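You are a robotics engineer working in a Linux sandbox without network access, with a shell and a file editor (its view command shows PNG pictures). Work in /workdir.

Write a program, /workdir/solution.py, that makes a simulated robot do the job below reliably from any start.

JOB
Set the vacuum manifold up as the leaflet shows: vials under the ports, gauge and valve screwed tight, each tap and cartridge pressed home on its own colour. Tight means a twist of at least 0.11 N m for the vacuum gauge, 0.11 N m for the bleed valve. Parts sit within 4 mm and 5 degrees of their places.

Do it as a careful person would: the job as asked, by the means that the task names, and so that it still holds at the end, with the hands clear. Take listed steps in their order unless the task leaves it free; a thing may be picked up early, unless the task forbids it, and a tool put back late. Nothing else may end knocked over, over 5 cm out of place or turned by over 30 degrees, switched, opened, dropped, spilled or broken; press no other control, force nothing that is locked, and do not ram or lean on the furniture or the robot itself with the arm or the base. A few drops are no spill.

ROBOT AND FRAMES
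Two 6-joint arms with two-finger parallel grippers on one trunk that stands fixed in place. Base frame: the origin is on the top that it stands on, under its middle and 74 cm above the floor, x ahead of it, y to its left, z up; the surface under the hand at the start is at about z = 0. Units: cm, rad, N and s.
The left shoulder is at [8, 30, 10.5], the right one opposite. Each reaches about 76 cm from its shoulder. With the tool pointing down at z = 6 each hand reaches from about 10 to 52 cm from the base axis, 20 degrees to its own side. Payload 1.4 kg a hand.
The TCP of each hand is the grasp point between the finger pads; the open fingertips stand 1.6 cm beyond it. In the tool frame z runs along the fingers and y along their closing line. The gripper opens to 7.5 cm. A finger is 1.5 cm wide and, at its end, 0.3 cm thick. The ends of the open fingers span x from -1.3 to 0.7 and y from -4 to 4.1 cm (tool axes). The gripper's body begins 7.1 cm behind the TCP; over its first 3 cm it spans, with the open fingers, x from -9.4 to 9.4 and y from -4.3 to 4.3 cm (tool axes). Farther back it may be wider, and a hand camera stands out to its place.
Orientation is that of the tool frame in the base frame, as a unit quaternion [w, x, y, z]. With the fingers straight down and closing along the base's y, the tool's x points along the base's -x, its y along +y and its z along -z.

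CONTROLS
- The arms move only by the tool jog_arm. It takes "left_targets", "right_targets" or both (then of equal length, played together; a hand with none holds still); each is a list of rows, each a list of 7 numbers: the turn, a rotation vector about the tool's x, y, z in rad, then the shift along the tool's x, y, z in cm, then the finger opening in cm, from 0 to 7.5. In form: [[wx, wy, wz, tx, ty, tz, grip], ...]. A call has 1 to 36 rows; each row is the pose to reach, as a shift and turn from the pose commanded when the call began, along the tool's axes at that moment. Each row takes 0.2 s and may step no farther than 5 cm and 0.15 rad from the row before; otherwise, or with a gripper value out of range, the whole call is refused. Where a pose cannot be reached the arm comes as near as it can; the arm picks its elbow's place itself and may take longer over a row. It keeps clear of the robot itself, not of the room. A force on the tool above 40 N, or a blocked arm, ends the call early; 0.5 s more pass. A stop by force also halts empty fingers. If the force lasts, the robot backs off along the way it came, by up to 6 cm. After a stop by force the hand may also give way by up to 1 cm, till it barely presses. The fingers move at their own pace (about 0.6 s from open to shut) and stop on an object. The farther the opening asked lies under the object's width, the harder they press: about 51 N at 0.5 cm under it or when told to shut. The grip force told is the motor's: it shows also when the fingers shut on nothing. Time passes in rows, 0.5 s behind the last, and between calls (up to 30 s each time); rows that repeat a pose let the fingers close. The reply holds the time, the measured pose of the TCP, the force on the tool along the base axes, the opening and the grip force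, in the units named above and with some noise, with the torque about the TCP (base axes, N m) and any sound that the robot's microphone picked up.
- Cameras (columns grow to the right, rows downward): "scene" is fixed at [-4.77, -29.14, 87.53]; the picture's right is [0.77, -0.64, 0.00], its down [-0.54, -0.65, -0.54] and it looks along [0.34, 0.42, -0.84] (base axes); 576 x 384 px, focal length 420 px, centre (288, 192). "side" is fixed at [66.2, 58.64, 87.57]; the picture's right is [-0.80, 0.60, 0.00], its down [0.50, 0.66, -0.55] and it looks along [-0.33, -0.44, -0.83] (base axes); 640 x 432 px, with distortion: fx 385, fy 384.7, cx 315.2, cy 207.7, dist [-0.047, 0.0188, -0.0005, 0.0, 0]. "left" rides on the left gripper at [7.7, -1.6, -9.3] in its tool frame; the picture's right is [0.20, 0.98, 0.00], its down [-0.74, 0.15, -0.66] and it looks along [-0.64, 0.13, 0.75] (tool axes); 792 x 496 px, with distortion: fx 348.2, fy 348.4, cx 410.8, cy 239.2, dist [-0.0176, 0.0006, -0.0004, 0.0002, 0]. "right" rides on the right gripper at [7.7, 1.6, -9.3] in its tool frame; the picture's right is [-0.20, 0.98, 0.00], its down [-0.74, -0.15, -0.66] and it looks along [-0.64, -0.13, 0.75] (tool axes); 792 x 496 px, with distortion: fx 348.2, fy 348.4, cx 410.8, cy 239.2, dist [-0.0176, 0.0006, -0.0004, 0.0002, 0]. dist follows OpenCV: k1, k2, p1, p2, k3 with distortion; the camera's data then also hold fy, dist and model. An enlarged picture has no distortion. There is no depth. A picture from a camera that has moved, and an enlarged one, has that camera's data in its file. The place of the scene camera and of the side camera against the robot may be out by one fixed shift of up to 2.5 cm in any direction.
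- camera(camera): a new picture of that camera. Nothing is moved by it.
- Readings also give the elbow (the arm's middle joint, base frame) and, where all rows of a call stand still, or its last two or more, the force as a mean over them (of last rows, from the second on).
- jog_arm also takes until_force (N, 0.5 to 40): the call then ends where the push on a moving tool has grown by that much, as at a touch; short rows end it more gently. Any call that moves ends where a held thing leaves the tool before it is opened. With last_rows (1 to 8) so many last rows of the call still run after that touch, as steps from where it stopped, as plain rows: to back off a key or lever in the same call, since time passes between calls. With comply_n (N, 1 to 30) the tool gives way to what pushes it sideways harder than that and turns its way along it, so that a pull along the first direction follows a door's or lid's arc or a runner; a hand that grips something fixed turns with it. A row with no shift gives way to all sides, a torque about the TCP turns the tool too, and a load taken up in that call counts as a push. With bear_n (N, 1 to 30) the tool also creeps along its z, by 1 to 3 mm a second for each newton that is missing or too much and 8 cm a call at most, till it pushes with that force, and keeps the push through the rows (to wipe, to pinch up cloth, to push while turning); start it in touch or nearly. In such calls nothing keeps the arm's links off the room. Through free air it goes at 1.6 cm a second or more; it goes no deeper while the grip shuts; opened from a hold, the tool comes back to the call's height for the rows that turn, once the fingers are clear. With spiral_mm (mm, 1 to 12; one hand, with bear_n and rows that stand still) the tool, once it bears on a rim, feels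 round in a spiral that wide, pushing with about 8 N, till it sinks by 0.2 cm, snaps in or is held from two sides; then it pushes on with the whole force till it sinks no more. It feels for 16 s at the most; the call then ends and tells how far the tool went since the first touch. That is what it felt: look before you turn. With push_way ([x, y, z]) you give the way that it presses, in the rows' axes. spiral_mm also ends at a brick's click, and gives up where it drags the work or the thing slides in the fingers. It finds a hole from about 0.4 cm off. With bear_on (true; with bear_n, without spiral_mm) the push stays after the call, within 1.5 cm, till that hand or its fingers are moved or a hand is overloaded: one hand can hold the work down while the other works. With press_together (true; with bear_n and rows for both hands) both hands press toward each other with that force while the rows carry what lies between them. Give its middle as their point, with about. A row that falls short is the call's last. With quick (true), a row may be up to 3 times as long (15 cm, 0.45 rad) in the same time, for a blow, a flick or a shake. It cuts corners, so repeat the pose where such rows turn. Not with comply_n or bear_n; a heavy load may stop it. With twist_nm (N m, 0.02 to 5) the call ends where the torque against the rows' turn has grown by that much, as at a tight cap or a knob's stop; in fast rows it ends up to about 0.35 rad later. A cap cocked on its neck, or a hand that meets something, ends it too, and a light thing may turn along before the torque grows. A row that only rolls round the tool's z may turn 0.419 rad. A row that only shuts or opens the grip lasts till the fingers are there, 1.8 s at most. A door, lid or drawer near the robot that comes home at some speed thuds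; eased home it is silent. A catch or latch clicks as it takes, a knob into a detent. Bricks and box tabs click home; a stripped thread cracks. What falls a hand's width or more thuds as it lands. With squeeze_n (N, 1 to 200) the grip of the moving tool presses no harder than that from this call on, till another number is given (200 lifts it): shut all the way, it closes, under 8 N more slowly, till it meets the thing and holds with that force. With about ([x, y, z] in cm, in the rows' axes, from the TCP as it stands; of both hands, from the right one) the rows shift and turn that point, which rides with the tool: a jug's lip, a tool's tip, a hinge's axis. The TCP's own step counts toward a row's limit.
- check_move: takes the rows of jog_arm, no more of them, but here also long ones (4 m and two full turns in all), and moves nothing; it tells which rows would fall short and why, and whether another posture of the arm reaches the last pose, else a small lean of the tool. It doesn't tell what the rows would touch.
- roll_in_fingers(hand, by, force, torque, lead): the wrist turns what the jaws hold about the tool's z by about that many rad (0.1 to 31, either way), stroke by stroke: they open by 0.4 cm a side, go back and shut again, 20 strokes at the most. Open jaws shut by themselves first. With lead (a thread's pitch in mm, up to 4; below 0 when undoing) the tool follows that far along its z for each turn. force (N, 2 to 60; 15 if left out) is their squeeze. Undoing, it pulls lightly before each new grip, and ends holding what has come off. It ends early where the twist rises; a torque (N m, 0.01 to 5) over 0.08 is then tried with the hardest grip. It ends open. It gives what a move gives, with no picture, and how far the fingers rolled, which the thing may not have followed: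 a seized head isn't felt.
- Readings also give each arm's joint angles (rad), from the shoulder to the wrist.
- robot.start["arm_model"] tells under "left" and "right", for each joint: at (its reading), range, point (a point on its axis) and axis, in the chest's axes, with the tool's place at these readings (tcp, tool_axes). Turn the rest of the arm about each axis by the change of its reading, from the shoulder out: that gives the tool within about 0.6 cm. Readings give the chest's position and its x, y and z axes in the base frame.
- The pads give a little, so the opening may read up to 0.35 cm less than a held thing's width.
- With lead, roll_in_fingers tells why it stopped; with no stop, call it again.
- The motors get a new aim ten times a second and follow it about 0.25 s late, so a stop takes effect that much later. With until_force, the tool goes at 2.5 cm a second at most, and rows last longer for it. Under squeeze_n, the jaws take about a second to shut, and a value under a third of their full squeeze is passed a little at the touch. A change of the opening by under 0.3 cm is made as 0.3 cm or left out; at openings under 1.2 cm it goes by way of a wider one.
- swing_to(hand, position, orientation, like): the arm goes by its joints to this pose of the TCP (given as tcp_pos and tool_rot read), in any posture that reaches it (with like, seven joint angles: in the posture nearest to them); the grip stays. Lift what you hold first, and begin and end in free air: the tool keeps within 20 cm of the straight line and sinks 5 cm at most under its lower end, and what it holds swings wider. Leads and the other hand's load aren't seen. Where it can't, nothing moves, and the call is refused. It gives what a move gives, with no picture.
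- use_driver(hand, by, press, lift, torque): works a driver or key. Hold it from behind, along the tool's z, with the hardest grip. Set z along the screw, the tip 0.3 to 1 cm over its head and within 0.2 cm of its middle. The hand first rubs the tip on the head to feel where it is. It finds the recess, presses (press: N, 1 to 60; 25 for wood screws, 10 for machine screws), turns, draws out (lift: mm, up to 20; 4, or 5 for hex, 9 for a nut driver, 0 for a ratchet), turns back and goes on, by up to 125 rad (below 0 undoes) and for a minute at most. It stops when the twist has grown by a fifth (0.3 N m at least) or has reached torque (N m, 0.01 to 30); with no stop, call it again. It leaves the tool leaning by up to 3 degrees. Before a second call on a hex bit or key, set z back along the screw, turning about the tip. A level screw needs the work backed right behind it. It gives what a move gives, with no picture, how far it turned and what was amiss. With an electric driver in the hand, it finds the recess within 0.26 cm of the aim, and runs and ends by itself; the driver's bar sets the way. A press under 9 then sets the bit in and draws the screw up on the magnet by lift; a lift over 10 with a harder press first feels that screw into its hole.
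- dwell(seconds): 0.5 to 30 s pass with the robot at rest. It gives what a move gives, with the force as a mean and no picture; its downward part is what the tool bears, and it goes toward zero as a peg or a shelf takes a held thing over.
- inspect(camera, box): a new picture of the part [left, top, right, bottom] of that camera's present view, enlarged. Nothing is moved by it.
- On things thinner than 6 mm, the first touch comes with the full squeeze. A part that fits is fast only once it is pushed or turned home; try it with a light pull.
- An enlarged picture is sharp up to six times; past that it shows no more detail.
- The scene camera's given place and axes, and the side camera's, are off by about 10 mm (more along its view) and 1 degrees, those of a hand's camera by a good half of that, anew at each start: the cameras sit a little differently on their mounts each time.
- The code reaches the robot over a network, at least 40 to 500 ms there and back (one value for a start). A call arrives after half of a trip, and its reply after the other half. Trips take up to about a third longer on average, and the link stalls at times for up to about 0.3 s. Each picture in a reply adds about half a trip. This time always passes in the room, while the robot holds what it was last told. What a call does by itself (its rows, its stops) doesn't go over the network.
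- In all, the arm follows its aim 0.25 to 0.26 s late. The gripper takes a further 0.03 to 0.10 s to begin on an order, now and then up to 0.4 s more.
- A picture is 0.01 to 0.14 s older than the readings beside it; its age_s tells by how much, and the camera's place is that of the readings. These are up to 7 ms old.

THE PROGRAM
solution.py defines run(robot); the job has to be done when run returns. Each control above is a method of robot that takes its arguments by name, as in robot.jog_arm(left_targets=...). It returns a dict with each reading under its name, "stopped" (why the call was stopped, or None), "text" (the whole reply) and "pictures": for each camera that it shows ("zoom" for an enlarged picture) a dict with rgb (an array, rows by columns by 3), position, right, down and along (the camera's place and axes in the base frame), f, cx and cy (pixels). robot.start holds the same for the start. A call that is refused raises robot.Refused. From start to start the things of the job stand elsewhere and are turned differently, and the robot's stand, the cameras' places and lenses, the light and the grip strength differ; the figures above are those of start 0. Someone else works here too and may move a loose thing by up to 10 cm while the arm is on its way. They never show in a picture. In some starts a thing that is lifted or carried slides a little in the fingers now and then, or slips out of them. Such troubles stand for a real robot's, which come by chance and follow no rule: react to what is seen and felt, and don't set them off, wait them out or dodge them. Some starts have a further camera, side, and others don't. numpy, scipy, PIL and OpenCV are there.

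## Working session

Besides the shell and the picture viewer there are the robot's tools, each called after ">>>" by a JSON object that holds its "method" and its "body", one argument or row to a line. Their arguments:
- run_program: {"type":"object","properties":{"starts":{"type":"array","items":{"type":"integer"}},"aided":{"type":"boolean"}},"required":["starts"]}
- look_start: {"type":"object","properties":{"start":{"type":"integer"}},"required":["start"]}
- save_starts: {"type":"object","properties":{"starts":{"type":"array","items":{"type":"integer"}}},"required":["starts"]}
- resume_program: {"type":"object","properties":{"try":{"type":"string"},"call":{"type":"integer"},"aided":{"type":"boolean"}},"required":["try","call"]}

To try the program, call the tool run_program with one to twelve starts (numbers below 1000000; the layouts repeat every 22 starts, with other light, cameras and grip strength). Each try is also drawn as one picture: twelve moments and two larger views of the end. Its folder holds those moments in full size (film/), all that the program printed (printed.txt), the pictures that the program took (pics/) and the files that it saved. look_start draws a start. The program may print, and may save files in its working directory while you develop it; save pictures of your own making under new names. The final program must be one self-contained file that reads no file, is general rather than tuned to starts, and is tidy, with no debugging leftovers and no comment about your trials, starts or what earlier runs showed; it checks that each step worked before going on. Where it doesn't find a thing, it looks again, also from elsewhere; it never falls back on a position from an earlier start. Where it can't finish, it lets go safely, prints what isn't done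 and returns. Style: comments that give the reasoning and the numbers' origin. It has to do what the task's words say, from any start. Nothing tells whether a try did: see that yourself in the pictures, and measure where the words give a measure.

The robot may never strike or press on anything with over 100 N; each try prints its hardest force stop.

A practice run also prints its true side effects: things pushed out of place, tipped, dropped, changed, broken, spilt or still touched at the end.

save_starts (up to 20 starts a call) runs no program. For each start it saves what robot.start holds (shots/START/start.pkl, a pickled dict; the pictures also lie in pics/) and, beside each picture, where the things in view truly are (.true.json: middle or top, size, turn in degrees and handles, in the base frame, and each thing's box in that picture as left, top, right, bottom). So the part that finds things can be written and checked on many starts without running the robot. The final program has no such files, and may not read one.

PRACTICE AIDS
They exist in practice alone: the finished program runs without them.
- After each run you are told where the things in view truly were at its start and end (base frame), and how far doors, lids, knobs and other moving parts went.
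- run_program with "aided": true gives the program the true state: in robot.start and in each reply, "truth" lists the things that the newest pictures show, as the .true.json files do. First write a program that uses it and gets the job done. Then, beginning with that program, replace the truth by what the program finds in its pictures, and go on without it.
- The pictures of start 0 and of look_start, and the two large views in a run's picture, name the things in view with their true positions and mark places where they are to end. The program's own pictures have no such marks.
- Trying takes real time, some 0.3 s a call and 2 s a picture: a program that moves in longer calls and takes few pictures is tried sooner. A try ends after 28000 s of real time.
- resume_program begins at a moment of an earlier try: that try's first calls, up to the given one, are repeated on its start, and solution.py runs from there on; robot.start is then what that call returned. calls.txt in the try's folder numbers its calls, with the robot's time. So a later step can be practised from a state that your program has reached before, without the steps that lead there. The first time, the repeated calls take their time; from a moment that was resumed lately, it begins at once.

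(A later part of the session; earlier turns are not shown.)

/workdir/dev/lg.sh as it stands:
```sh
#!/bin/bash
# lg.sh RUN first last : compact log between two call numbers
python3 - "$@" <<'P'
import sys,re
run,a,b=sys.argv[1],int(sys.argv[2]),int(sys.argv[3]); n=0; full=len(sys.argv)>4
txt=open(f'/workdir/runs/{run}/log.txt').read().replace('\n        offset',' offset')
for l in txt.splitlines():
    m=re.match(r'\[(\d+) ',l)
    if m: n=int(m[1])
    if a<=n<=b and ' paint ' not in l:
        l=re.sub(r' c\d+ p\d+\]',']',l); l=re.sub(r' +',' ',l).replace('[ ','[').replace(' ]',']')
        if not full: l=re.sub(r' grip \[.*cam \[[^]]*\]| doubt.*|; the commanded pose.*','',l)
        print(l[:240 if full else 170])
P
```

```bash
cd /workdir/dev; grep -n "SET\|TROUBLE" ../runs/016_start56/log.txt | cut -c1-110; ./lg.sh 016_start56 560 780 | cut -c1-200 | head -120
```

```text
33:[117 t325 c50 p50] TROUBLE the rack does not go in
53:[152 t402 c51 p59] SET rack
85:[226 t518 c167 p78] SET vial 1
101:[254 t602 c168 p85] SET vial 2
117:[285 t655 c169 p92] SET vial 3
133:[313 t706 c170 p99] SET vial 4
149:[342 t757 c172 p106] SET vial 5
173:[382 t844 c174 p117] SET cover
212:[488 t1057 c176 p139] SET gauge
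226:[515 t1112 c177 p143] TROUBLE the jaws have not shut on the valve as they should
230:[517 t1114 c178 p144] TROUBLE the valve is not where it was seen
255:[572 t1227 c181 p158] TROUBLE the left arm cannot reach there
276:[612 t1298 c184 p169] TROUBLE the left arm cannot reach there
288:[634 t1354 c185 p174] TROUBLE the left arm cannot reach there
300:[655 t1400 c187 p179] TROUBLE the left arm cannot reach there
312:[675 t1455 c189 p184] TROUBLE the left arm cannot reach there
350:[773 t1605 c195 p207] TROUBLE the valve does not go in
[560 t1212] measure part [0.55 0.56] cover [0.57 0.62] offset [0.94 0.92 0.14] tilt [-18. -11.] yaw -149.1
[570 t1227] peck 1 start [0.57 0.41 -0.37] left [0.12 -0.45 0.21] force [-2.5 5.2 8.2]
[572 t1227] measure part [0.85 0.76] cover [0.66 0.61] offset [0.26 -0.26 0.48] tilt [-4.7 -3.1] yaw -148.5
[572 t1227] TROUBLE the left arm cannot reach there
[573 t1233] stage valve 53 cost 4.2 [21.5 45.01 1.33] slope 0.51
[575 t1238] in hand 0.81 48 [0.1 0.2 -0.1 0.02 -0.02 -0.03] opening 2.31
[578 t1244] PLAN valve 1.9
[581 t1249] take valve left slant 30 width 2.64 open 4.4 askew 0 score 0.51 95 moved [0.54 -0.55 -0.01] at [21.5 45.01 1.33]
[584 t1254] close on [0.04 -0.01 -0.02] [0.04 -0.01 -0.02] spare 0.9
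[585 t1256] opening 2.31 want 2.64
[587 t1258] in hand 0.52 62 [0.1 1. -0. -0.15 -0.12 0.2] opening 2.31
[589 t1273] post right 612 110 worth 1.05 far 33 up 0.21
[591 t1273] measure part [0.44 0.] cover [0.6 0.57] offset [0.16 0.03 2.11] tilt [1. -0.2] yaw -59.0
[596 t1282] peck 0 start [0.01 0.1 0.24] left [0.04 0.08 0.43] force [0. 1.4 9.3]
[598 t1282] measure part [0.43 0.] cover [0.57 0.52] offset [0.12 -0.04 0.49] tilt [1. 0.8] yaw -59.5
[604 t1291] peck 1 start [0. -0.05 -0.17] left [0.06 0.02 0.56] force [-2.4 -2.2 8.8]
[606 t1291] measure part [0.44 0.33] cover [0.54 0.54] offset [-0.13 0.2 0.59] tilt [2. -0.4] yaw -60.0
[610 t1298] peck 2 start [0.02 0.03 -0.14] left [0.12 -0.49 0.37] force [0.8 0.2 5.7]
[612 t1298] measure part [0.85 0.52] cover [0.5 0.5] offset [-0.17 0.11 0.48] tilt [11.1 -16.4] yaw -59.2
[612 t1298] TROUBLE the left arm cannot reach there
[614 t1309] stage valve 51 cost 5.9 [14. 52.51 1.33] slope 0.51
[617 t1318] in hand 0.75 57 [0.1 2.6 -0.1 -0.01 -0. -0.09] opening 2.31
[620 t1325] PLAN valve 3.5
[623 t1330] take valve left slant 30 width 2.64 open 4.4 askew 0 score 0.61 61 moved [-1.26 0.21 0.02] at [14. 52.51 1.33]
[626 t1336] close on [0. -0.01 0.15] [-0.04 -0.03 0.08] spare 0.9
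[627 t1337] opening 2.31 want 2.64
[629 t1339] in hand 0.48 63 [0.3 0.4 -0.2 -0. -0.12 0.33] opening 2.31
[632 t1354] post right 588 77 worth 1.09 far 29 up 0.31
[634 t1354] measure part [0.9 0.7] cover [0.58 0.36] offset [-0.65 1.11 2.5] tilt [14.1 -24.6] yaw -61.6
[634 t1354] TROUBLE the left arm cannot reach there
[635 t1360] stage valve 20 cost 5.0 [26.5 52.51 1.33] slope 0.51
[637 t1365] in hand 0.88 51 [0.2 0. -0.3 0.04 0. -0.12] opening 2.31
[640 t1372] PLAN valve 2.6
[643 t1379] take valve left slant 30 width 2.64 open 4.4 askew 0 score 0.46 87 moved [0.47 -0.63 0.] at [26.5 52.51 1.33]
[648 t1388] close on [0.22 0.02 0.12] [-0.02 -0.06 -0.06] spare 0.9
[649 t1389] opening 2.31 want 2.64
[651 t1391] in hand 0.59 70 [-0.1 2.8 0.1 -0.38 -0.13 0.06] opening 2.31
[653 t1400] post right 616 88 worth 0.86 far 37 up 0.37
[655 t1400] measure part [0.83 0.81] cover [0.53 0.52] offset [0.72 0.69 2.31] tilt [-20.9 -16.] yaw -142.6
[655 t1400] TROUBLE the left arm cannot reach there
[656 t1406] stage valve 21 cost 5.2 [19. 57.51 1.33] slope 0.51
[659 t1416] in hand 0.87 46 [0.2 -0.2 -0. -0.02 -0.02 -0.05] opening 2.31
[662 t1422] PLAN valve 2.7
[665 t1429] take valve left slant 30 width 2.64 open 4.4 askew 0 score 0.46 65 moved [-1.24 0.81 0.02] at [19. 57.51 1.33]
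[667 t1434] close on [-0.04 -0. -0.01] [-0.04 -0. -0.01] spare 0.9
[668 t1435] opening 2.31 want 2.64
[670 t1437] in hand 0.48 67 [-0. 1.3 0. 0.2 -0.15 0.42] opening 2.31
[673 t1455] post right 595 91 worth 1.15 far 28 up 0.29
[675 t1455] measure part [0.92 0.69] cover [0.61 0.58] offset [-0.27 1.25 2.46] tilt [4.2 -27.2] yaw -82.0
[675 t1455] TROUBLE the left arm cannot reach there
[676 t1464] stage valve 49 cost 6.7 [21.5 42.51 1.33] slope 0.51
[678 t1471] in hand 0.85 66 [0.2 1.3 -0.2 0.03 -0.01 -0.06] opening 2.31
[681 t1478] PLAN valve 4.4
[684 t1483] take valve left slant 30 width 2.64 open 4.4 askew 0 score 0.57 70 moved [-1.07 0.68 0.02] at [21.5 42.51 1.33]
[686 t1488] close on [-0.06 -0.1 0.03] [-0.06 -0.1 0.03] spare 0.9
[687 t1490] opening 2.31 want 2.64
[689 t1492] in hand 0.36 61 [-0.6 0.4 0.3 -0.01 0.02 -0.07] opening 2.31
[691 t1507] post right 550 95 worth 0.96 far 36 up 0.26
[693 t1507] measure part [0.35 0.51] cover [0.6 0.52] offset [-0.55 0.67 1.82] tilt [-0.6 1.4] yaw -41.2
[696 t1510] measure part [0.36 0.] cover [0.57 0.47] offset [0.11 -0.25 1.8] tilt [-1.8 1.8] yaw -41.1
[700 t1517] peck 0 start [0.01 0.04 -0.17] left [0. 0.09 0.26] force [1.2 -0.1 7.]
[702 t1517] measure part [0. 0.48] cover [0.61 0.49] offset [0.25 -0.25 -0.82] tilt [-4.2 6.6] yaw -41.5
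[707 t1526] peck 1 start [-0.05 -0.02 -0.05] left [0.01 -0.09 -0.32] force [3.7 -0.6 2.]
[709 t1526] measure part [0. 0.35] cover [0.67 0.52] offset [0.06 -0.27 -0.38] tilt [-0.7 1.] yaw -41.3
[714 t1534] peck 2 start [-0. -0. -0.13] left [-0.04 -0.01 -0.3] force [3.8 -0.3 3.1]
[716 t1534] measure part [0. 0.33] cover [0.69 0.55] offset [0.12 -0.2 -0.4] tilt [-0.6 0.9] yaw -41.1
[722 t1545] peck 3 start [-0.03 -0.06 -0.06] left [0.22 -0.28 -0.22] force [2.4 -0.1 3.5]
[724 t1545] measure part [0 0] cover [0.66 0.47] offset [0.21 -0.37 -0.19] tilt [-0. 0.6] yaw -40.6
[734 t1559] peck 4 start [0.68 -0.23 0.15] left [-0.13 0.03 -0.21] force [2.8 -1. 3.6]
[736 t1559] measure part [0. 0.38] cover [0.67 0.56] offset [0.14 -0.17 -0.66] tilt [0.1 0.5] yaw -41.2
[746 t1574] peck 5 start [0.92 -0.28 0.25] left [-0.19 -0.5 -0.16] force [2.2 0.9 2.8]
[748 t1574] measure part [0 0] cover [0.67 0.48] offset [-0.26 -0.61 -0.17] tilt [0.1 1.] yaw -41.0
[758 t1588] peck 6 start [0.66 -0.22 0.11] left [-0.04 -0.59 -0.1] force [3.1 0.7 3.3]
[760 t1588] measure part [0 0] cover [0.68 0.55] offset [0. -0.62 -0.08] tilt [0.2 0.7] yaw -41.0
[770 t1602] peck 7 start [0.97 -0.33 0.14] left [-0.52 -0.42 -0.1] force [1.9 -2.2 2.6]
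[772 t1602] measure part [0. 0.34] cover [0.69 0.54] offset [-0.34 -0.72 -0.53] tilt [0.6 1.5] yaw -41.4
[773 t1605] TROUBLE the valve does not go in
[774 t1613] stage valve 18 cost 4.2 [16.5 45.01 1.89] slope 1.0
[776 t1618] in hand 0.37 38 [-0.7 0.7 0.3 -1.35 0.25 -0.54] opening 2.31
[780 t1631] END ['valve', 'red tap', 'yellow tap', 'green tap', 'blue tap', 'purple tap', 'red cartridge', 'yellow cartridge', 'green cartridge', 'blue cartridge', 'purpl
```

View /workdir/runs/016_start56/film.png

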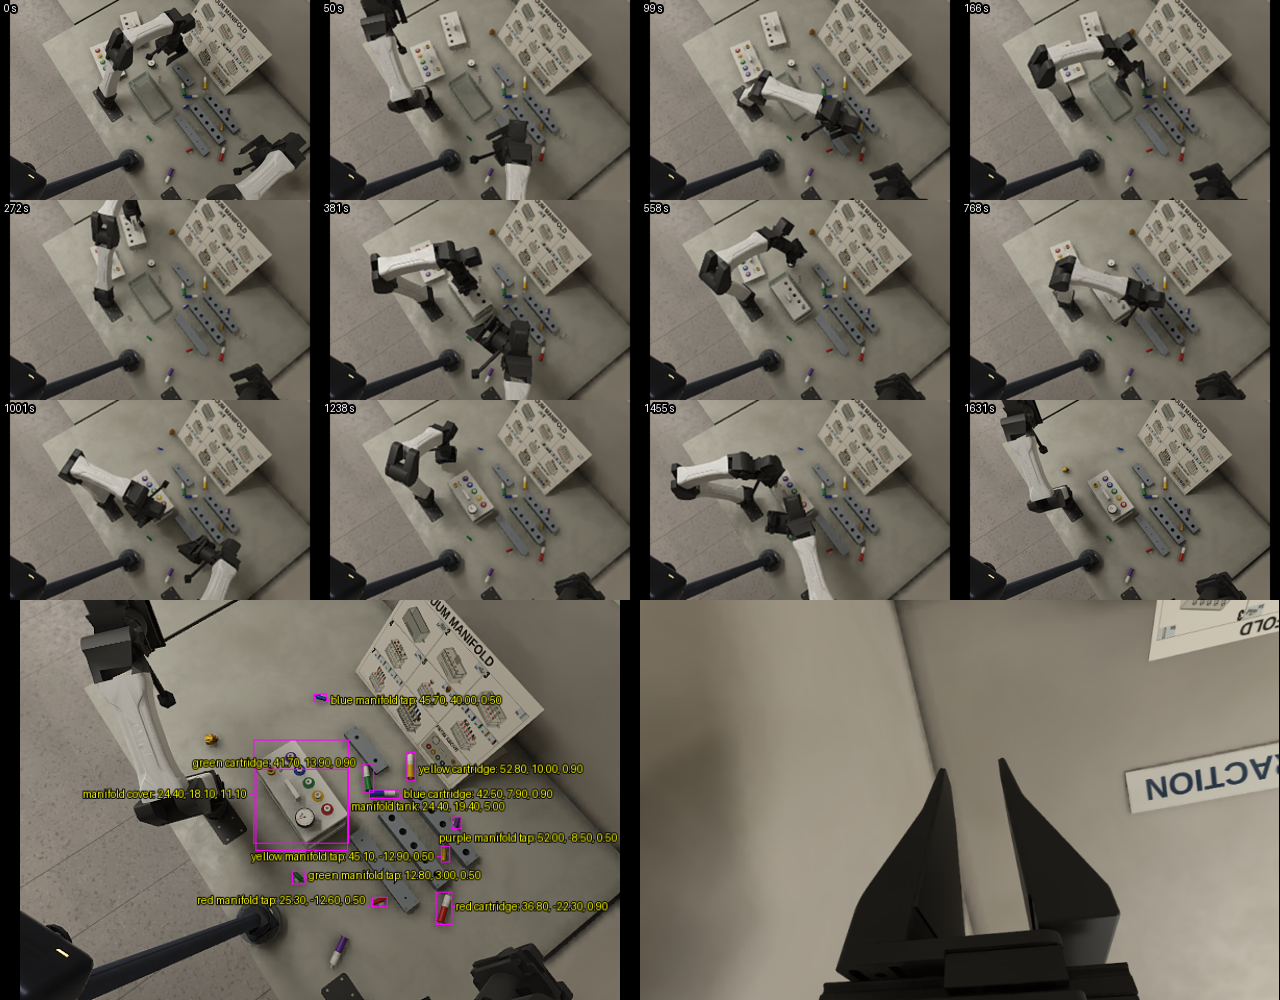

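```bash
cd /workdir/dev; cat tv.py | head -30; ./lg.sh 016_start56 488 562 | cut -c1-200; grep -n "valve" ../src/i_find.py ../src/c_shapes.py; rm -f ../v/*.png; python tv.py 016_start56 515,517,575,581,587,617,623,629,637,643,651,665 4
```

```text
# tv.py RUN first last [cols] : sheet of the traced fits of calls first..last
from sv import *
import c_shapes as C
def shape(name):
    w=name.split(); 
    if w[0] in COLOURS: return getattr(C,w[1]+'_shape')(COLOURS[w[0]])
    return getattr(C,w[0]+'_shape')()
def traces(run):
    with open(f'/workdir/runs/{run}/trace.pkl','rb') as f:
        while True:
            try: yield pickle.load(f)
            except EOFError: return
def pic(d): p=Picture.__new__(Picture); p.__dict__.update(d); return p
if __name__=='__main__':
    run=sys.argv[1]; want=[]
    for a in sys.argv[2].split(','): want+=range(int(a.split('-')[0]),int(a.split('-')[-1])+1)
    cols=int(sys.argv[3]) if len(sys.argv)>3 else 2; k=1.5/cols if cols>1 else 1; G={}
    for call,tag,d,items in traces(run):
        if call in want: G.setdefault(call,[pic(d),[],[]]); G[call][1]+=items; G[call][2].append(tag)
    ims=[]
    for call,(p,items,tags) in G.items():
        im=cv2.resize(p.rgb[...,::-1],None,fx=k,fy=k,interpolation=cv2.INTER_AREA)
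        for name,M in items if len(sys.argv)<5 else ():
            o=Outline(p,shape(name),M)
            if len(o.uv):
                off,ok=o.match(max(2,.1*o.scale))
                for u,g,f in zip(o.uv,ok,off): cv2.circle(im,tuple((u*k*16).round().astype(int).tolist()),14,(0,255,0) if g and abs(f)<max(1,.05*o.scale) else (255,0,255),-1,cv2.LINE_AA,4)
        ims.append(label(cv2.resize(im,(int(792*k),int(496*k))),f'{call} {p.side} '+'; '.join(tags)))
    os.system('rm -f /workdir/v/a.png'); sheet(ims,cols)
[488 t1057] measure part [1. 0.89] cover [0.61 0.59] offset [0.03 0.03 -0.02] tilt [-0.5 0.8] yaw 133.0
[488 t1057] SET gauge
[490 t1061] PLAN valve 9.3
[493 t1068] take valve left slant 120 width 2.64 open 4.4 askew 0 score 0.85 65 moved [0.01 0.01 0.04] at [55.12 45.06 1.25]
[499 t1077] close on [0.04 -0.1 0.19] [0.03 -0.04 -0.09] spare 0.9
[500 t1078] opening 2.31 want 2.64
[502 t1080] in hand 0.69 74 [0.3 -1. -0.9 -0. -0.09 0.07] opening 2.31
[502 t1080] stage valve 51 cost 5.8 [39. 40.01 1.33] slope 0.51
[504 t1089] in hand 0.69 72 [0. 0.3 -0.1 0.01 -0.01 -0.01] opening 2.31
[507 t1095] PLAN valve 2.0
[510 t1102] take valve left slant 30 width 2.64 open 4.4 askew 0 score 0.49 81 moved [0.23 -0.8 0.] at [39. 40.01 1.33]
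[512 t1106] close on [0.11 0.06 0.02] [0.11 0.06 0.02] spare 0.9
[513 t1108] opening 0.0 want 2.64
[515 t1112] TROUBLE the jaws have not shut on the valve as they should
[515 t1112] PLAN valve 4.0
[517 t1114] take valve left slant 30 width 2.64 open 4.4 askew 0 score 0.0 93 moved [0. 0. 0.] at [39.23 39.22 1.33]
[517 t1114] TROUBLE the valve is not where it was seen
[524 t1130] parts [] 0
[524 t1130] PLAN valve 10.7
[526 t1137] take valve left slant 48 width 2.64 open 4.4 askew 0 score 0.93 73 moved [0.08 -0.27 -0.05] at [37.92 48.65 1.24]
[528 t1142] close on [0.07 0. 0.08] [0.07 0. 0.08] spare 0.9
[529 t1143] opening 2.33 want 2.64
[531 t1145] in hand 0.84 43 [0.2 -1.5 -0. -0.13 -0.05 0.09] opening 2.33
[531 t1145] stage valve 56 cost 4.1 [49. 45.01 1.33] slope 0.51
[534 t1157] in hand 0.84 44 [0.1 0.4 0. 0.01 -0.02 -0.02] opening 2.33
[537 t1162] PLAN valve 2.0
[541 t1174] take valve left slant 30 width 2.64 open 4.4 askew 0 score 0.48 83 moved [-0.62 0.86 0.02] at [49. 45.01 1.33]
[545 t1181] close on [-0.01 0.07 0.17] [0.02 0.09 0.06] spare 0.9
[546 t1183] opening 2.31 want 2.64
[548 t1185] in hand 0.55 58 [0.2 1. -0.1 -0.21 -0.08 0.06] opening 2.31
[552 t1206] post right 590 90 worth 0.99 far 32 up 0.26
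[555 t1206] measure part [0.51 0.] cover [0.57 0.68] offset [-0.08 -0.05 2.14] tilt [-0.9 0.2] yaw -149.4
[558 t1212] peck 0 start [-0.02 -0.06 -0.09] left [0.05 0.31 0.02] force [0.1 0.7 4.6]
[560 t1212] measure part [0.55 0.56] cover [0.57 0.62] offset [0.94 0.92 0.14] tilt [-18. -11.] yaw -149.1
../src/i_find.py:181:         "valve": Kind("brass", 0.6, 3.17, (0, 1.3), (0.54, 1.33), (-PI / 2, 1.285), (PI / 2, 1.885)),
../src/c_shapes.py:80:def valve_shape():
../src/c_shapes.py:99:BOSSES = {"gauge": np.array([-7.2, 3.18]), "valve": np.array([7.2, 3.18])}
```

View /workdir/v/a.png

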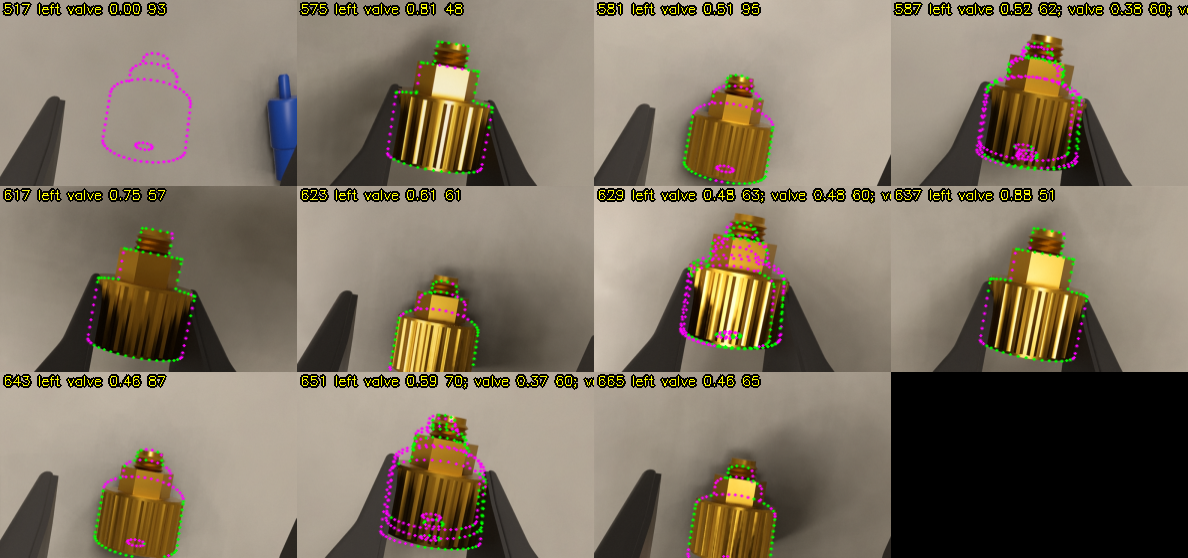

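```bash
cd /workdir/src; sed -n 60,100p c_shapes.py; sed -n 150,353p i_find.py
```

```text
    def curved(eye):
        steep = eye[2] - 3.58 > 0.7 * norm(eye[:2])
        return np.vstack([body.curved(eye), box_outline(eye, *lever, 6), funnel if steep else NO_EDGES])

    return Shape(body.solids + [box(*lever)], [], curved)


def cartridge_shape(colour):
    profile = [(0, 0), (0.18, 0), (0.21, 0.75), (0.455, 0.75), (0.8, 1.07), (0.8, 3.79), (0.8, 7.22), (1.045, 7.22),
               (1.045, 7.4), (0, 7.4)]
    return turned(profile, [ANY] * 5 + [colour] * 4, [(3.79, 0.8, colour)])


def vial_shape():
    """Glass, with a white band under its mouth."""
    dim = DARK + 0.2 * GLASS
    return turned([(0, 0), (0.6, 0), (0.8, 0.27), (0.8, 5.4), (0.8, 6.63), (0.8, 7.5), (0, 7.5)],
                  [dim, dim, dim, ANY, dim, dim], [(5.4, 0.8, -dim), (6.63, 0.8, dim)], step=0.15, faint=0.6)


def valve_shape():
    return turned([(0, 0), (0.42, 0), (0.42, 0.6), (0.78, 0.6), (0.78, 1.5), (1.32, 1.5), (1.32, 3.17), (0, 3.17)],
                  [BRASS] * 7, extra=[circle(0, 0, 3.17, 0.27, 12, DARK)])


def gauge_shape():
    profile = [(0, 0), (0.425, 0), (0.425, 0.6), (0.8, 0.6), (0.8, 1.5), (1.6, 1.5), (2.085, 1.67), (2.085, 3.15),
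               (1.96, 3.3), (0, 3.3)]
    return turned(profile, [BRASS] * 4 + [DARK] * 5, extra=[circle(0, 0, 3.3, 1.87, 40, LIGHT)], step=0.25)


def handle(x, y, z):
    """The flat grip of the rack or the cover: its solid and its edges."""
    posts = [line([a, b, z[0] + 0.3], [a, b, z[1] - 0.3], 4, unit([a, b - np.mean(y), 0])) for a in x for b in y]
    return box(x, y, z), np.vstack([rectangle(x, y, z[1], 8, 2), *posts])


PORTS = [np.array([3.8 * k, -2.42]) for k in range(-2, 3)]     # in the cover, and the holes under them in the rack
SCREWED_IN = 0.44       # of a thread of 0.6 cm, when it is tight
BOSSES = {"gauge": np.array([-7.2, 3.18]), "valve": np.array([7.2, 3.18])}
COVER_UNDER, COVER_TOP, PORT_TOP, BOSS_TOP = 2.0, 3.2, 4.05, 4.1
    """The best fit of a thing from several guesses. Which way round it stands shows only once the fit is close."""
    def screens(picture):
        return world.screens(picture, [thing])

    def fitted(M):
        pictures = [v.picture for v in best_views(views, M[:3, 3] + 4 * EZ, 10)]
        prior = spread([0.05, 0.05, 3], [1, 1, 0.02]) if level else spread([8, 6, 3], 1)
        result = fit(thing.shape, M, pictures, prior, narrowing(2 if thing.kind == "leaflet" else 1, 0.15), screens)
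        if thing.kind == "tank":
            result.score = (result.score + fit(tank_shape(False), result.pose, pictures, spread(0.01, 0.01), [0.15], screens).score) / 2
        result.score -= 20 / max(result.seen, 20)
        return result

    best = max(map(fitted, guesses), key=lambda r: r.score, default=Fit(None, None, 0, 0))
    again = both_ways([best.pose]) if best.pose is not None and thing.kind != "leaflet" else []
    return max([best, *map(fitted, again)], key=lambda r: r.score)


# ------------------------------------------------------------------------------- parts

class Kind:
    """paint: what gives it away (None: its colour), from low to high along its axis.
    rests: for each way to rest on the bench, the slope of its axis and the height of the paint's middle."""

    def __init__(self, paint, low, high, *rests):
        self.paint, self.low, self.high, self.rests = paint, low, high, np.array(rests)
        self.middle = (low + high) / 2
        self.poses = [shift(0, 0, height) @ turn(EY, PI / 2 - slope) @ shift(0, 0, -self.middle) for slope, height in rests]


KINDS = {"tap": Kind(None, 0.78, 3.58, (0, 0.59)), "cartridge": Kind(None, 3.79, 7.4, (0.04, 0.98)),
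         "valve": Kind("brass", 0.6, 3.17, (0, 1.3), (0.54, 1.33), (-PI / 2, 1.285), (PI / 2, 1.885)),
         "gauge": Kind("dark", 1.5, 3.3, (0, 2.085), (0.78, 1.99), (PI / 2, 2.4), (-PI / 2, 0.9)),
         "vial": Kind("glass", 0, 7.5, (PI / 2, 3.75), (0, 0.8))}
SURE = 0.56     # a true fit finds 50 to 80 % of the edges, and one of a wrong part seldom over 45 %


def middle_of(thing, M=None):
    return apply(thing.pose if M is None else M, EZ * (KINDS[thing.kind].middle if thing.kind in KINDS else 4))


def probes(thing):
    """Points in a part's paint and points just outside, round the paint's middle, with their weights."""
    kind = KINDS[thing.kind]
    solids = [s for s in thing.shape.solids if s.is_round and kind.low < s.centre[2] < kind.high]
    P = lattice([-3, -3, kind.low - 1], [3, 3, kind.high + 1], 0.25).reshape(-1, 3)
    gap = np.min([s.gap(P) for s in solids], 0)
    P = [RANDOM.choice(P[keep], n) for keep, n in ((gap < -0.15, 30), ((gap > 0.4) & (gap < 0.7), 60))]
    return np.vstack(P) - EZ * kind.middle, np.r_[np.full(30, 1 / 30), np.full(60, -1 / 60)]


def paint_on(thing, M, views):
    """How much of its own paint these views show where a part at M would have it: 0.5 to 0.9 if it is there."""
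    kind = KINDS[thing.kind]
    P = apply(M, np.vstack([circle(0, 0, z, 0.3, 4)[:, :3] for z in np.linspace(kind.low + 0.5, kind.high - 0.5, 7)]))
    return fused(views, P[None], paint_at)[..., PAINTS.index(thing.colour or kind.paint)].mean()


def best_lay(thing, cloud, corner, seed, rest=None):
    """The pose of a part's middle that lays its paint best over a cloud of that paint (cells of 0.3 cm), and how well.
    Random tries are drawn ever closer round the best ones."""
    points, weights = probes(thing)
    kind, n = KINDS[thing.kind], 900 if rest is None else 300
    free = np.array([1, 1, rest is None, 1, rest is None])       # x, y, z, heading, slope
    tries = np.c_[seed + RANDOM.normal(0, 0.2 * (kind.high - kind.low), (n, 3)), RANDOM.uniform(-PI, PI, (n, 2)) * [1, 0.5]]
    if rest is not None:
        tries[:, [4, 2]] = rest
    for size in (0.3, 0.15, 0.08, 0):
        M = shift(tries[:, :3]) @ turn(EZ, tries[:, 3]) @ turn(EY, PI / 2 - tries[:, 4])
        merit = ndimage.map_coordinates(cloud, ((apply(M, points) - corner) / 0.3).T, order=1).T @ weights
        best = tries[np.argsort(-merit)[:15]]
        tries = np.r_[best, RANDOM.choice(best, n // 2) + size * free * RANDOM.normal(size=(n // 2, 5))]
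    return M[merit.argmax()], merit.max()


def fit_part(thing, M, pictures, screens, prior, reaches):
    """As fit, but the prior is on the part's middle, along the base axes."""
    A = adjoint(inv(M) @ shift(middle_of(thing, M)))
    return fit(thing.shape, M, pictures, A @ prior @ A.T, reaches, screens)


def fit_lever(thing, M, pictures, screens, reach):
    """Seek a tap's lever all round."""
    return max((fit(thing.shape, M @ turn(EZ, k * PI / 4), pictures, spread([1, 1, 20], 0.03), (2 * reach, reach), screens)
                for k in range(8)), key=lambda r: r.score)


def foot_height(thing, M):
    """The height of the lowest point of a thing at M."""
    heights = []
    for s in thing.shape.placed(M):
        up = np.abs(s.M[2, :3])
        heights.append(s.centre[2] - (s.half[0] * norm(up[:2]) + s.half[2] * up[2] if s.is_round else up @ s.half))
    return min(heights)


def swept(thing, point, headings, slopes, pictures, screens):
    """Of the poses with these headings and slopes that touch the bench near a point, the two whose edges show best."""
    moves, found = lattice([-2.25, -2.25, 0], [2.25, 2.25, 0], 0.25).reshape(-1, 3), []
    for heading, slope in itertools.product(headings, slopes):
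        M = flat(*point[:2], heading) @ turn(EY, PI / 2 - slope) @ flat(0, 0, PI / 2, -KINDS[thing.kind].middle)
        M = shift(0, 0, -foot_height(thing, M)) @ M
        middle, merit, count = middle_of(thing, M), np.zeros(len(moves)), 40
        for o in (Outline(p, thing.shape, M, screens(p)) for p in pictures[:4]):
            if len(o.points) > 8:
                shifts = o.picture.project(middle + moves) - o.picture.project(middle[None])
                merit, count = merit + len(o.points) * o.support(shifts, max(0.18 * o.scale, 1.5), 30), count + len(o.points)
        found.append((merit.max() / count, shift(moves[merit.argmax()]) @ M))
    return [M for _, M in sorted(found, key=lambda f: -f[0])[:2]]


def fit_seed(thing, views, seed, world):
    """The best fit of a part near a point, or None. It most likely rests on the bench, but it may lean on something."""
    kind, near = KINDS[thing.kind], best_views(views, seed, 10)
    if len(near) < 2:
        return None
    reach = min(kind.high - kind.low + 1.5, 6)
    cells = lattice(np.maximum(seed - reach, [-99, -99, 0.1]), seed + reach, 0.3)
    cloud = fused(near, cells, paint_at)[..., PAINTS.index(thing.colour or kind.paint)]
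    pictures, few = [v.picture for v in near[:6]], cells[::3, ::3, ::3].reshape(-1, 3)
    screens = {p: [s for s in world.screens(p) if hidden([s], few, p.pose[:3, 3], -0.5).any()] for p in pictures}.get

    def judged(guesses, rests):
        prior = spread([2, 2, 15], [0.4, 0.4, 0.15]) if rests else spread(12, 0.4)
        result = max((fit_part(thing, G, pictures, screens, prior, narrowing(0.6, 0.14)) for G in guesses), key=lambda r: r.score)
        if thing.kind == "tap" and result.score > 0.3:
            result = fit_lever(thing, result.pose, pictures, screens, 0.14)
        result.score -= 10 / max(result.seen, 10)
        if thing.kind != "gauge":       # edges alone do not tell blue from purple, or a vial from a plate's rim
            result.score -= 3 * max(0.4 - paint_on(thing, result.pose, near), 0)
        if not rests:       # it cannot float
            balls = apply(result.pose, thing.balls[:, :3])
            result.score -= 0.08 if room_between(world.solids(), balls[None], thing.balls[:, 3], 1)[0] < 0.4 else 0.3
        return result

    best = Fit(None, None, 0, -1)
    for rest in [*kind.rests, None]:
        if thing.kind in BOSSES and rest is not None:
            # The knob and the dial are about as high as wide, so their clouds tell little about their axes.
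            guesses = swept(thing, seed, np.arange(1 if abs(rest[0]) > 1 else 14) * PI / 7, rest[:1], pictures, screens)
        else:
            M, merit = best_lay(thing, cloud, cells[0, 0, 0], seed, rest)
            ends = [M, M @ turn(EX, PI) if rest is None else shift(M[:3, 3]) @ turn(EZ, PI) @ pose(M[:3, :3])]
            guesses = [G @ shift(0, 0, -kind.middle) for G in ends if merit > 0.12]
        if guesses:
            best = max(best, judged(guesses, rest is not None), key=lambda r: r.score)
        if best.score > 0.75:
            break
    # Where only a part of it fits, the cloud may have misled. It may also lean on something, with one end down.
    for slopes, enough in (([kind.rests[0, 0]], 0.68), ([-0.9, -0.6, -0.3, 0.3, 0.6, 0.9], SURE)):
        if 0.22 < best.score < enough and thing.kind not in BOSSES:
            headings = np.arctan2(best.pose[1, 2], best.pose[0, 2]) + np.add.outer([0, PI], [-0.2, 0, 0.2]).ravel()
            guesses = swept(thing, middle_of(thing, best.pose), headings, slopes, pictures, screens)
            best = max(best, judged(guesses, len(slopes) == 1), key=lambda r: r.score)
    if best.pose is None:
        return None
    # It cannot lie in the bench, and no grip would be found on it there.
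    best.pose = shift(0, 0, max(kind.rests[:, 1].min() - 0.08 - middle_of(thing, best.pose)[2], 0)) @ best.pose
    return best


def find_parts(world, views, parts, low, high):
    """Give a pose to each of these parts that the views show within a box. Returns the places that need a closer look."""
    P = lattice(low, high, 0.7)
    clouds = fused(views, P, paint_at)
    known = [t for t in world.things.values() if t.holder is None and t.kind != "unseen"]

    def is_free(point, room):
        # The leaflet and the cover have the parts' colours printed on them.
        return all(s.gap(point) > (max(room, 1.2) if t.kind in ("leaflet", "cover") and 2 < point[2] < 11 else room)
                   for t in known for s in t.solids) and all(s.gap(point) > room for s in world.fixed)

    def assign(least):
        for result, alike in sorted(candidates, key=lambda c: -c[0].score):
            free = [t for t in alike if t.pose is None]
            if free and result.score > least and is_free(middle_of(free[0], result.pose), 0.3):
                free[0].pose, free[0].score = result.pose, result.score
                known.append(free[0])

    candidates, hints = [], {}
    for kind, paint in sorted({(t.kind, t.colour or KINDS[t.kind].paint) for t in parts}):
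        alike = [t for t in parts if t.kind == kind and t.colour in (None, paint)]
        blur = {"vial": [0.6, 0.6, 2], "gauge": 1.5}.get(kind, 0.6)
        field = ndimage.gaussian_filter(clouds[..., PAINTS.index(paint)], blur)
        seeds = [P[tuple(k)] for k in peaks(field, 0.14, 2 + (kind == "vial"))]
        if kind == "gauge":     # from above, little of it is dark: its dial's rim shows it better
            dials = edge_guesses(views, [shift(*low[:2], 3.3)], high - low, circle(0, 0, 3.3, 1.87, 40), 0.25, [0])
            seeds = [M[:3, 3] + 2.4 * EZ for _, M in dials] + seeds
        seeds = [seed for seed in seeds if is_free(seed, 0.8 if kind == "gauge" else 0)
                 or kind == "vial" and is_free(seed * [1, 1, 0] + 5 * EZ, 0.5)]
        good, hints[alike[0]] = [], seeds[:1 + len(alike)]
        for seed in seeds[:(6 if kind == "gauge" else 3) + 2 * len(alike)]:
            if len(good) < len(alike) and all(norm((seed - done)[:2]) > 1.5 for done in good):
                result = fit_seed(alike[0], views, seed, world)
                if result is not None and is_free(middle_of(alike[0], result.pose), 0.3):
                    candidates.append((result, alike))
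                    middle = middle_of(alike[0], result.pose)
                    good += [middle] * bool(result.score > 0.62 and all(norm(middle - done) > 1 for done in good))
        if kind == "cartridge":     # these come first, as a tap would fit their coloured halves too
            assign(0.45)
    assign(0.38)
    return ([middle_of(t) for t in parts if t.pose is not None and t.score < SURE] +
            [seed for t, seeds in hints.items() for seed in seeds if is_free(seed, 0.5)
             and any(u.pose is None and (u.kind, u.colour) == (t.kind, t.colour) for u in parts)])
```

```bash
cd /workdir/runs; for d in 01[3-6]_start*; do grep -h -A14 "stage \(valve\|gauge\)" $d/log.txt 2>/dev/null | grep "stage \(valve\|gauge\)\|take \(valve\|gauge\)" | sed -E 's/^\[[0-9]+ [^]]*\] //; s/ +/ /g; s/ width.*score/ score/; s/ at \[.*//; s/ [0-9]+ cost.*\] / /' | tr '\n' '|' | cut -c1-420 | sed "s/^/$d: /"; echo; done | grep -v "^$"
```

```text
014_start33: stage valve slope 0.0|take valve right slant 77 score 0.84 91 moved [-0.17 -0.12 0.02]|stage valve slope 0.0|take valve right slant 77 score 0.88 92 moved [-0.09 -0.15 -0. ]|stage valve slope 0.0|take valve right slant 56 score 0.85 85 moved [-0.16 -0.25 0. ]|stage valve slope 0.0|take valve right slant 56 score 0.8 40 moved [-0.24 0.02 -0.02]|stage valve slope 0.0|take valve right slant 65 score 0.73 63 moved [-0.29
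014_start35: stage valve slope -1.0|take valve left slant 135 score 0.92 64 moved [ 0.18 -0.06 0.04]|stage valve slope -1.0|take valve left slant 135 score 0.97 63 moved [ 0.09 -0.1 0.02]|stage valve slope -1.0|take valve left slant 135 score 0.83 60 moved [-0. 0.06 0.02]|stage valve slope -1.0|take valve left slant 135 score 0.86 58 moved [ 0.05 -0.03 0.06]|stage valve slope -1.0|take valve left slant 135 score 0.83 59 moved [0.
014_start39: stage valve slope 0.0|take valve left slant 65 score 0.86 77 moved [-0.03 0.14 0.02]|take valve left slant 77 score 0.0 77 moved [ 0. 0. -0.]|take valve left slant 77 score 0.77 77 moved [-0.07 -0.07 -0. ]|
014_start41: stage valve slope 0.0|take valve right slant 56 score 0.95 60 moved [ 0.25 0.28 -0.01]|
016_start56: stage valve slope 0.51|take valve left slant 30 score 0.49 81 moved [ 0.23 -0.8 0. ]|take valve left slant 30 score 0.0 93 moved [0. 0. 0.]|take valve left slant 48 score 0.93 73 moved [ 0.08 -0.27 -0.05]|stage valve slope 0.51|take valve left slant 30 score 0.48 83 moved [-0.62 0.86 0.02]|stage valve slope 0.51|take valve left slant 30 score 0.51 95 moved [ 0.54 -0.55 -0.01]|stage valve slope 0.51|take valve left sl
016_start58: stage valve slope 0.0|take valve left slant 48 score 0.92 62 moved [-0.14 0.45 -0.06]|
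016_start59: stage valve slope 0.0|take valve left slant 48 score 0.94 77 moved [-0.07 -0.16 -0.07]|
016_start61: stage valve slope 0.0|take valve left slant 42 score 1.0 60 moved [-0.06 -0.31 -0.1 ]|
016_start62: stage valve slope 0.51|take valve left slant 30 score 0.58 95 moved [-0.19 0.69 -0. ]|take valve left slant 30 score 0.0 93 moved [0. 0. 0.]|take valve left slant 68 score 0.79 77 moved [-0.1 -0.1 0.01]|stage valve slope 1.0|take valve left slant 20 score 0.0 69 moved [0. 0. 0.]|take valve left slant 135 score 0.95 77 moved [-0.15 -0.05 0.06]|stage valve slope 0.0|take valve right slant 55 score 0.82 71 moved [-0.05 
016_start63: stage valve slope 0.0|take valve left slant 48 score 0.99 70 moved [-0.06 0.25 -0.04]|
016_start66: stage valve slope 0.0|take valve left slant 42 score 0.94 69 moved [-0.22 -0.05 -0.05]|
```

```bash
cd /workdir/dev; grep -n "SET\|TROUBLE" ../runs/016_start62/log.txt | cut -c1-110; grep "stopped" ../runs/016_start62/log.txt | head -3 | cut -c1-200
```

```text
28:[112 t327 c46 p44] SET rack
44:[139 t383 c47 p51] SET vial 1
60:[171 t432 c48 p58] SET vial 2
76:[198 t490 c49 p65] SET vial 3
92:[225 t551 c156 p72] SET vial 4
108:[249 t636 c157 p79] SET vial 5
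115:[268 t668 c158 p80] TROUBLE the jaws do not get round the purple tap
119:[272 t682 c159 p81] TROUBLE no grip on the purple tap
135:[295 t738 c160 p89] SET cover
142:[310 t770 c160 p90] TROUBLE the jaws do not get round the gauge
190:[423 t1000 c164 p118] SET gauge
224:[499 t1119 c169 p138] TROUBLE the valve does not go in
232:[513 t1155 c170 p140] TROUBLE the jaws have not shut on the valve as they should
236:[515 t1157 c170 p141] TROUBLE the valve is not where it was seen
263:[565 t1253 c174 p156] TROUBLE the manifold is not where it was seen
267:[597 t1354 c176 p168] TROUBLE the manifold was not found
274:[603 t1366 c177 p172] TROUBLE the manifold is not where it was seen
277:[631 t1464 c179 p182] TROUBLE the manifold was not found
284:[644 t1490 c180 p184] TROUBLE the valve is not where it was seen
307:[693 t1609 c187 p198] TROUBLE the manifold is not where it was seen
310:[725 t1708 c190 p210] TROUBLE the manifold was not found
317:[733 t1722 c190 p214] TROUBLE the manifold is not where it was seen
320:[762 t1818 c192 p224] TROUBLE the manifold was not found
[635 t1476 c180 p183] STOPPED jog_arm stopped in row 1 (left hand): the force on the tool passed its limit at 40 N (the readings are from after the stop); the commanded pose is now the measured one
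```

```bash
cd /workdir/dev; ./lg.sh 016_start62 423 650 | cut -c1-180; grep -n "pop\|thud" ../runs/016_start62/log.txt | head
```

```text
[423 t1000] measure part [1. 0.63] cover [0.32 0.53] offset [0.02 0.06 -0.07] tilt [-0.2 0.5] yaw -80.3
[423 t1000] SET gauge
[425 t1004] PLAN valve 5.9
[428 t1013] take valve left slant 55 width 2.64 open 4.4 askew 0 score 0.74 89 moved [-0.09 0. 0.05] at [20.54 20.37 1.2]
[433 t1022] close on [-0.14 0.01 0.01] [-0.14 0.02 -0.03] spare 0.9
[434 t1024] opening 2.32 want 2.64
[436 t1026] in hand 0.87 53 [-0.1 0.8 -0. -0.04 0.03 0.06] opening 2.32
[440 t1051] post right 185 11 worth 0.73 far 38 up 0.19
[442 t1051] measure part [0. 0.72] cover [0. 0.57] offset [0.18 -0.06 1.5] tilt [-0.9 0.3] yaw 165.9
[447 t1058] peck 0 start [-0.02 0.06 -0.16] left [-0.02 0.22 0.33] force [-0.6 0.6 3.7]
[449 t1058] measure part [0. 0.73] cover [0. 0.58] offset [-0.03 0.23 0.45] tilt [1.1 -0.6] yaw 165.8
[452 t1064] peck 1 start [-0.04 0.04 -0.1] left [-0.28 0.05 0.26] force [0.4 2.8 5.6]
[454 t1064] measure part [0. 0.7] cover [0. 0.53] offset [-0.35 -0.18 0.32] tilt [2. 3.5] yaw 166.4
[463 t1077] peck 2 start [0.15 -0.16 0.28] left [-0.08 0.19 0.36] force [0.7 0.9 3.9]
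[465 t1077] measure part [0. 0.7] cover [0. 0.53] offset [-0.04 0.26 0.48] tilt [0.8 -1.9] yaw 166.0
[471 t1087] peck 3 start [-0.02 -0.01 0.04] left [-0.25 -0.04 0.31] force [1.9 -1.3 4.4]
[473 t1087] measure part [0. 0.61] cover [0. 0.6] offset [-0.24 -0.02 0.27] tilt [0.6 -0.1] yaw 166.1
[477 t1094] peck 4 start [0.01 0.06 0.14] left [0.54 0.07 0.27] force [-1.7 0.7 4.8]
[479 t1094] measure part [0. 0.68] cover [0. 0.52] offset [0.37 0.16 0.43] tilt [1.3 0.4] yaw 165.1
[483 t1101] peck 5 start [-0.02 -0.03 0.01] left [-0.26 0.08 0.31] force [-1.1 -1. 5.1]
[485 t1101] measure part [0. 0.7] cover [0. 0.55] offset [-0.28 -0.26 0.29] tilt [2.5 3.6] yaw 165.4
[489 t1108] peck 6 start [-0.01 -0.04 -0.27] left [-0.2 -0.11 0.2] force [1.2 1.2 5.8]
[491 t1108] measure part [0. 0.69] cover [0. 0.58] offset [-0.34 -0.22 0.3] tilt [2.7 3.2] yaw 166.6
[496 t1116] peck 7 start [-0.06 0.03 0.04] left [0.32 0.04 0.35] force [-0.3 4.6 8.]
[498 t1116] measure part [0. 0.74] cover [0. 0.52] offset [0.41 -0.18 0.55] tilt [0.6 -2.7] yaw 165.9
[499 t1119] TROUBLE the valve does not go in
[499 t1119] stage valve 48 cost 4.4 [19. 41.21 1.33] slope 0.51
[502 t1131] in hand 0.76 55 [-0. -0.4 -0.7 0.14 -0.01 0.] opening 2.32
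[505 t1137] PLAN valve 1.6
[508 t1144] take valve left slant 30 width 2.64 open 4.4 askew 0 score 0.58 95 moved [-0.19 0.69 -0.] at [19. 41.21 1.33]
[510 t1149] close on [0.02 0.03 -0.03] [0.02 0.03 -0.03] spare 0.9
[511 t1151] opening 0.0 want 2.64
[513 t1155] TROUBLE the jaws have not shut on the valve as they should
[513 t1155] PLAN valve 3.7
[515 t1157] take valve left slant 30 width 2.64 open 4.4 askew 0 score 0.0 93 moved [0. 0. 0.] at [18.81 41.89 1.33]
[515 t1157] TROUBLE the valve is not where it was seen
[521 t1169] parts [] 0
[521 t1169] PLAN valve 7.8
[523 t1175] take valve left slant 68 width 2.64 open 4.4 askew 0 score 0.79 77 moved [-0.1 -0.1 0.01] at [23.38 47.3 1.2]
[528 t1183] close on [0.08 0.18 0.14] [-0.06 -0.15 0.1] spare 0.9
[529 t1185] opening 2.32 want 2.64
[531 t1187] in hand 0.88 59 [-0.1 -0.9 0.1 -0.1 0.02 -0.04] opening 2.32
[533 t1199] post right stays 162 9 worth 1.31 far 38 up 0.19
[535 t1199] measure part [0.9 0.69] cover [0.56 0.66] offset [0. 0.17 1.69] tilt [0.3 0.9] yaw -171.3
[538 t1205] peck 0 start [-0.02 -0.06 -0.03] left [-0.02 0.05 0.33] force [-2.2 1. 6.5]
[540 t1205] measure part [0.84 0.76] cover [0.52 0.63] offset [-0.03 0.01 0.33] tilt [0.3 0.4] yaw -171.7
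[541 t1208] turned 0.9 [-0.2 0.33 0.22] [-5.5 1. -1.8]
[544 t1214] PLAN valve 1.6
[547 t1218] take valve left slant 30 width 2.64 open 4.4 askew 0 score 0.87 79 moved [-0.05 0.06 0.01] at [14.06 -3.54 13.94]
[552 t1226] close on [-0.04 -0.03 -0.25] [0.09 -0.02 -0.25] spare 0.9
[553 t1228] opening 2.4 want 2.64
[555 t1230] in hand 0.61 62 [-0.3 -3.4 0.1 -0. 0.04 -0.23] opening 2.32
[558 t1244] post right stays 146 6 worth 0.0 far 37 up 0.62
[561 t1245] measure part [0.66 0.] cover [0 0] offset [1.02 -0.85 2.08] tilt [-3.1 0.7] yaw 153.6
[562 t1252] post right 125 4 worth 0.59 far 33 up 0.26
[565 t1253] measure part [0.63 0.82] cover [0 0] offset [0.91 -0.46 2.13] tilt [-2.5 0.4] yaw 152.7
[565 t1253] TROUBLE the manifold is not where it was seen
[576 t1285] big cover 0.09 1247 (array([19.76, -0.94]), -2)
[578 t1298] SAID heard: thud
[586 t1319] big cover 0.1 2658 (array([19.81, -0.55]), -1)
[597 t1354] TROUBLE the manifold was not found
[599 t1366] post right stays 174 6 worth 1.07 far 32 up 0.62
[601 t1366] measure part [0.67 0.] cover [0 0] offset [0.03 0.25 1.99] tilt [-2.8 -2.9] yaw 122.8
[601 t1366] post right stays 161 3 worth 1.07 far 32 up 0.62
[603 t1366] measure part [0.69 0.] cover [0 0] offset [0.03 0.23 2.03] tilt [-3.1 -3.2] yaw 122.8
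[603 t1366] TROUBLE the manifold is not where it was seen
[609 t1386] big cover 0.13 754 (array([21.72, -2.]), 179)
[620 t1425] big cover 0.08 1835 (array([26.13, -1.4]), 2)
[631 t1464] TROUBLE the manifold was not found
[631 t1464] stage valve 16 cost 4.4 [26.5 43.71 1.89] slope 1.0
[633 t1472] in hand 0.77 60 [0. -0.6 -0. 0.03 -0.01 -0.05] opening 2.32
[635 t1476] STOPPED jog_arm stopped in row 1 (left hand): the force on the tool passed its limit at 40 N (the readings are from after the stop)
[641 t1484] PLAN valve 1.8
[644 t1490] take valve left slant 20 width 2.64 open 4.4 askew 0 score 0.0 69 moved [0. 0. 0.] at [26.5 43.71 1.89]
[644 t1490] TROUBLE the valve is not where it was seen
[650 t1505] parts [('valve', 0.49)] 1
265:[578 t1298 c174 p160] SAID heard: thud
```

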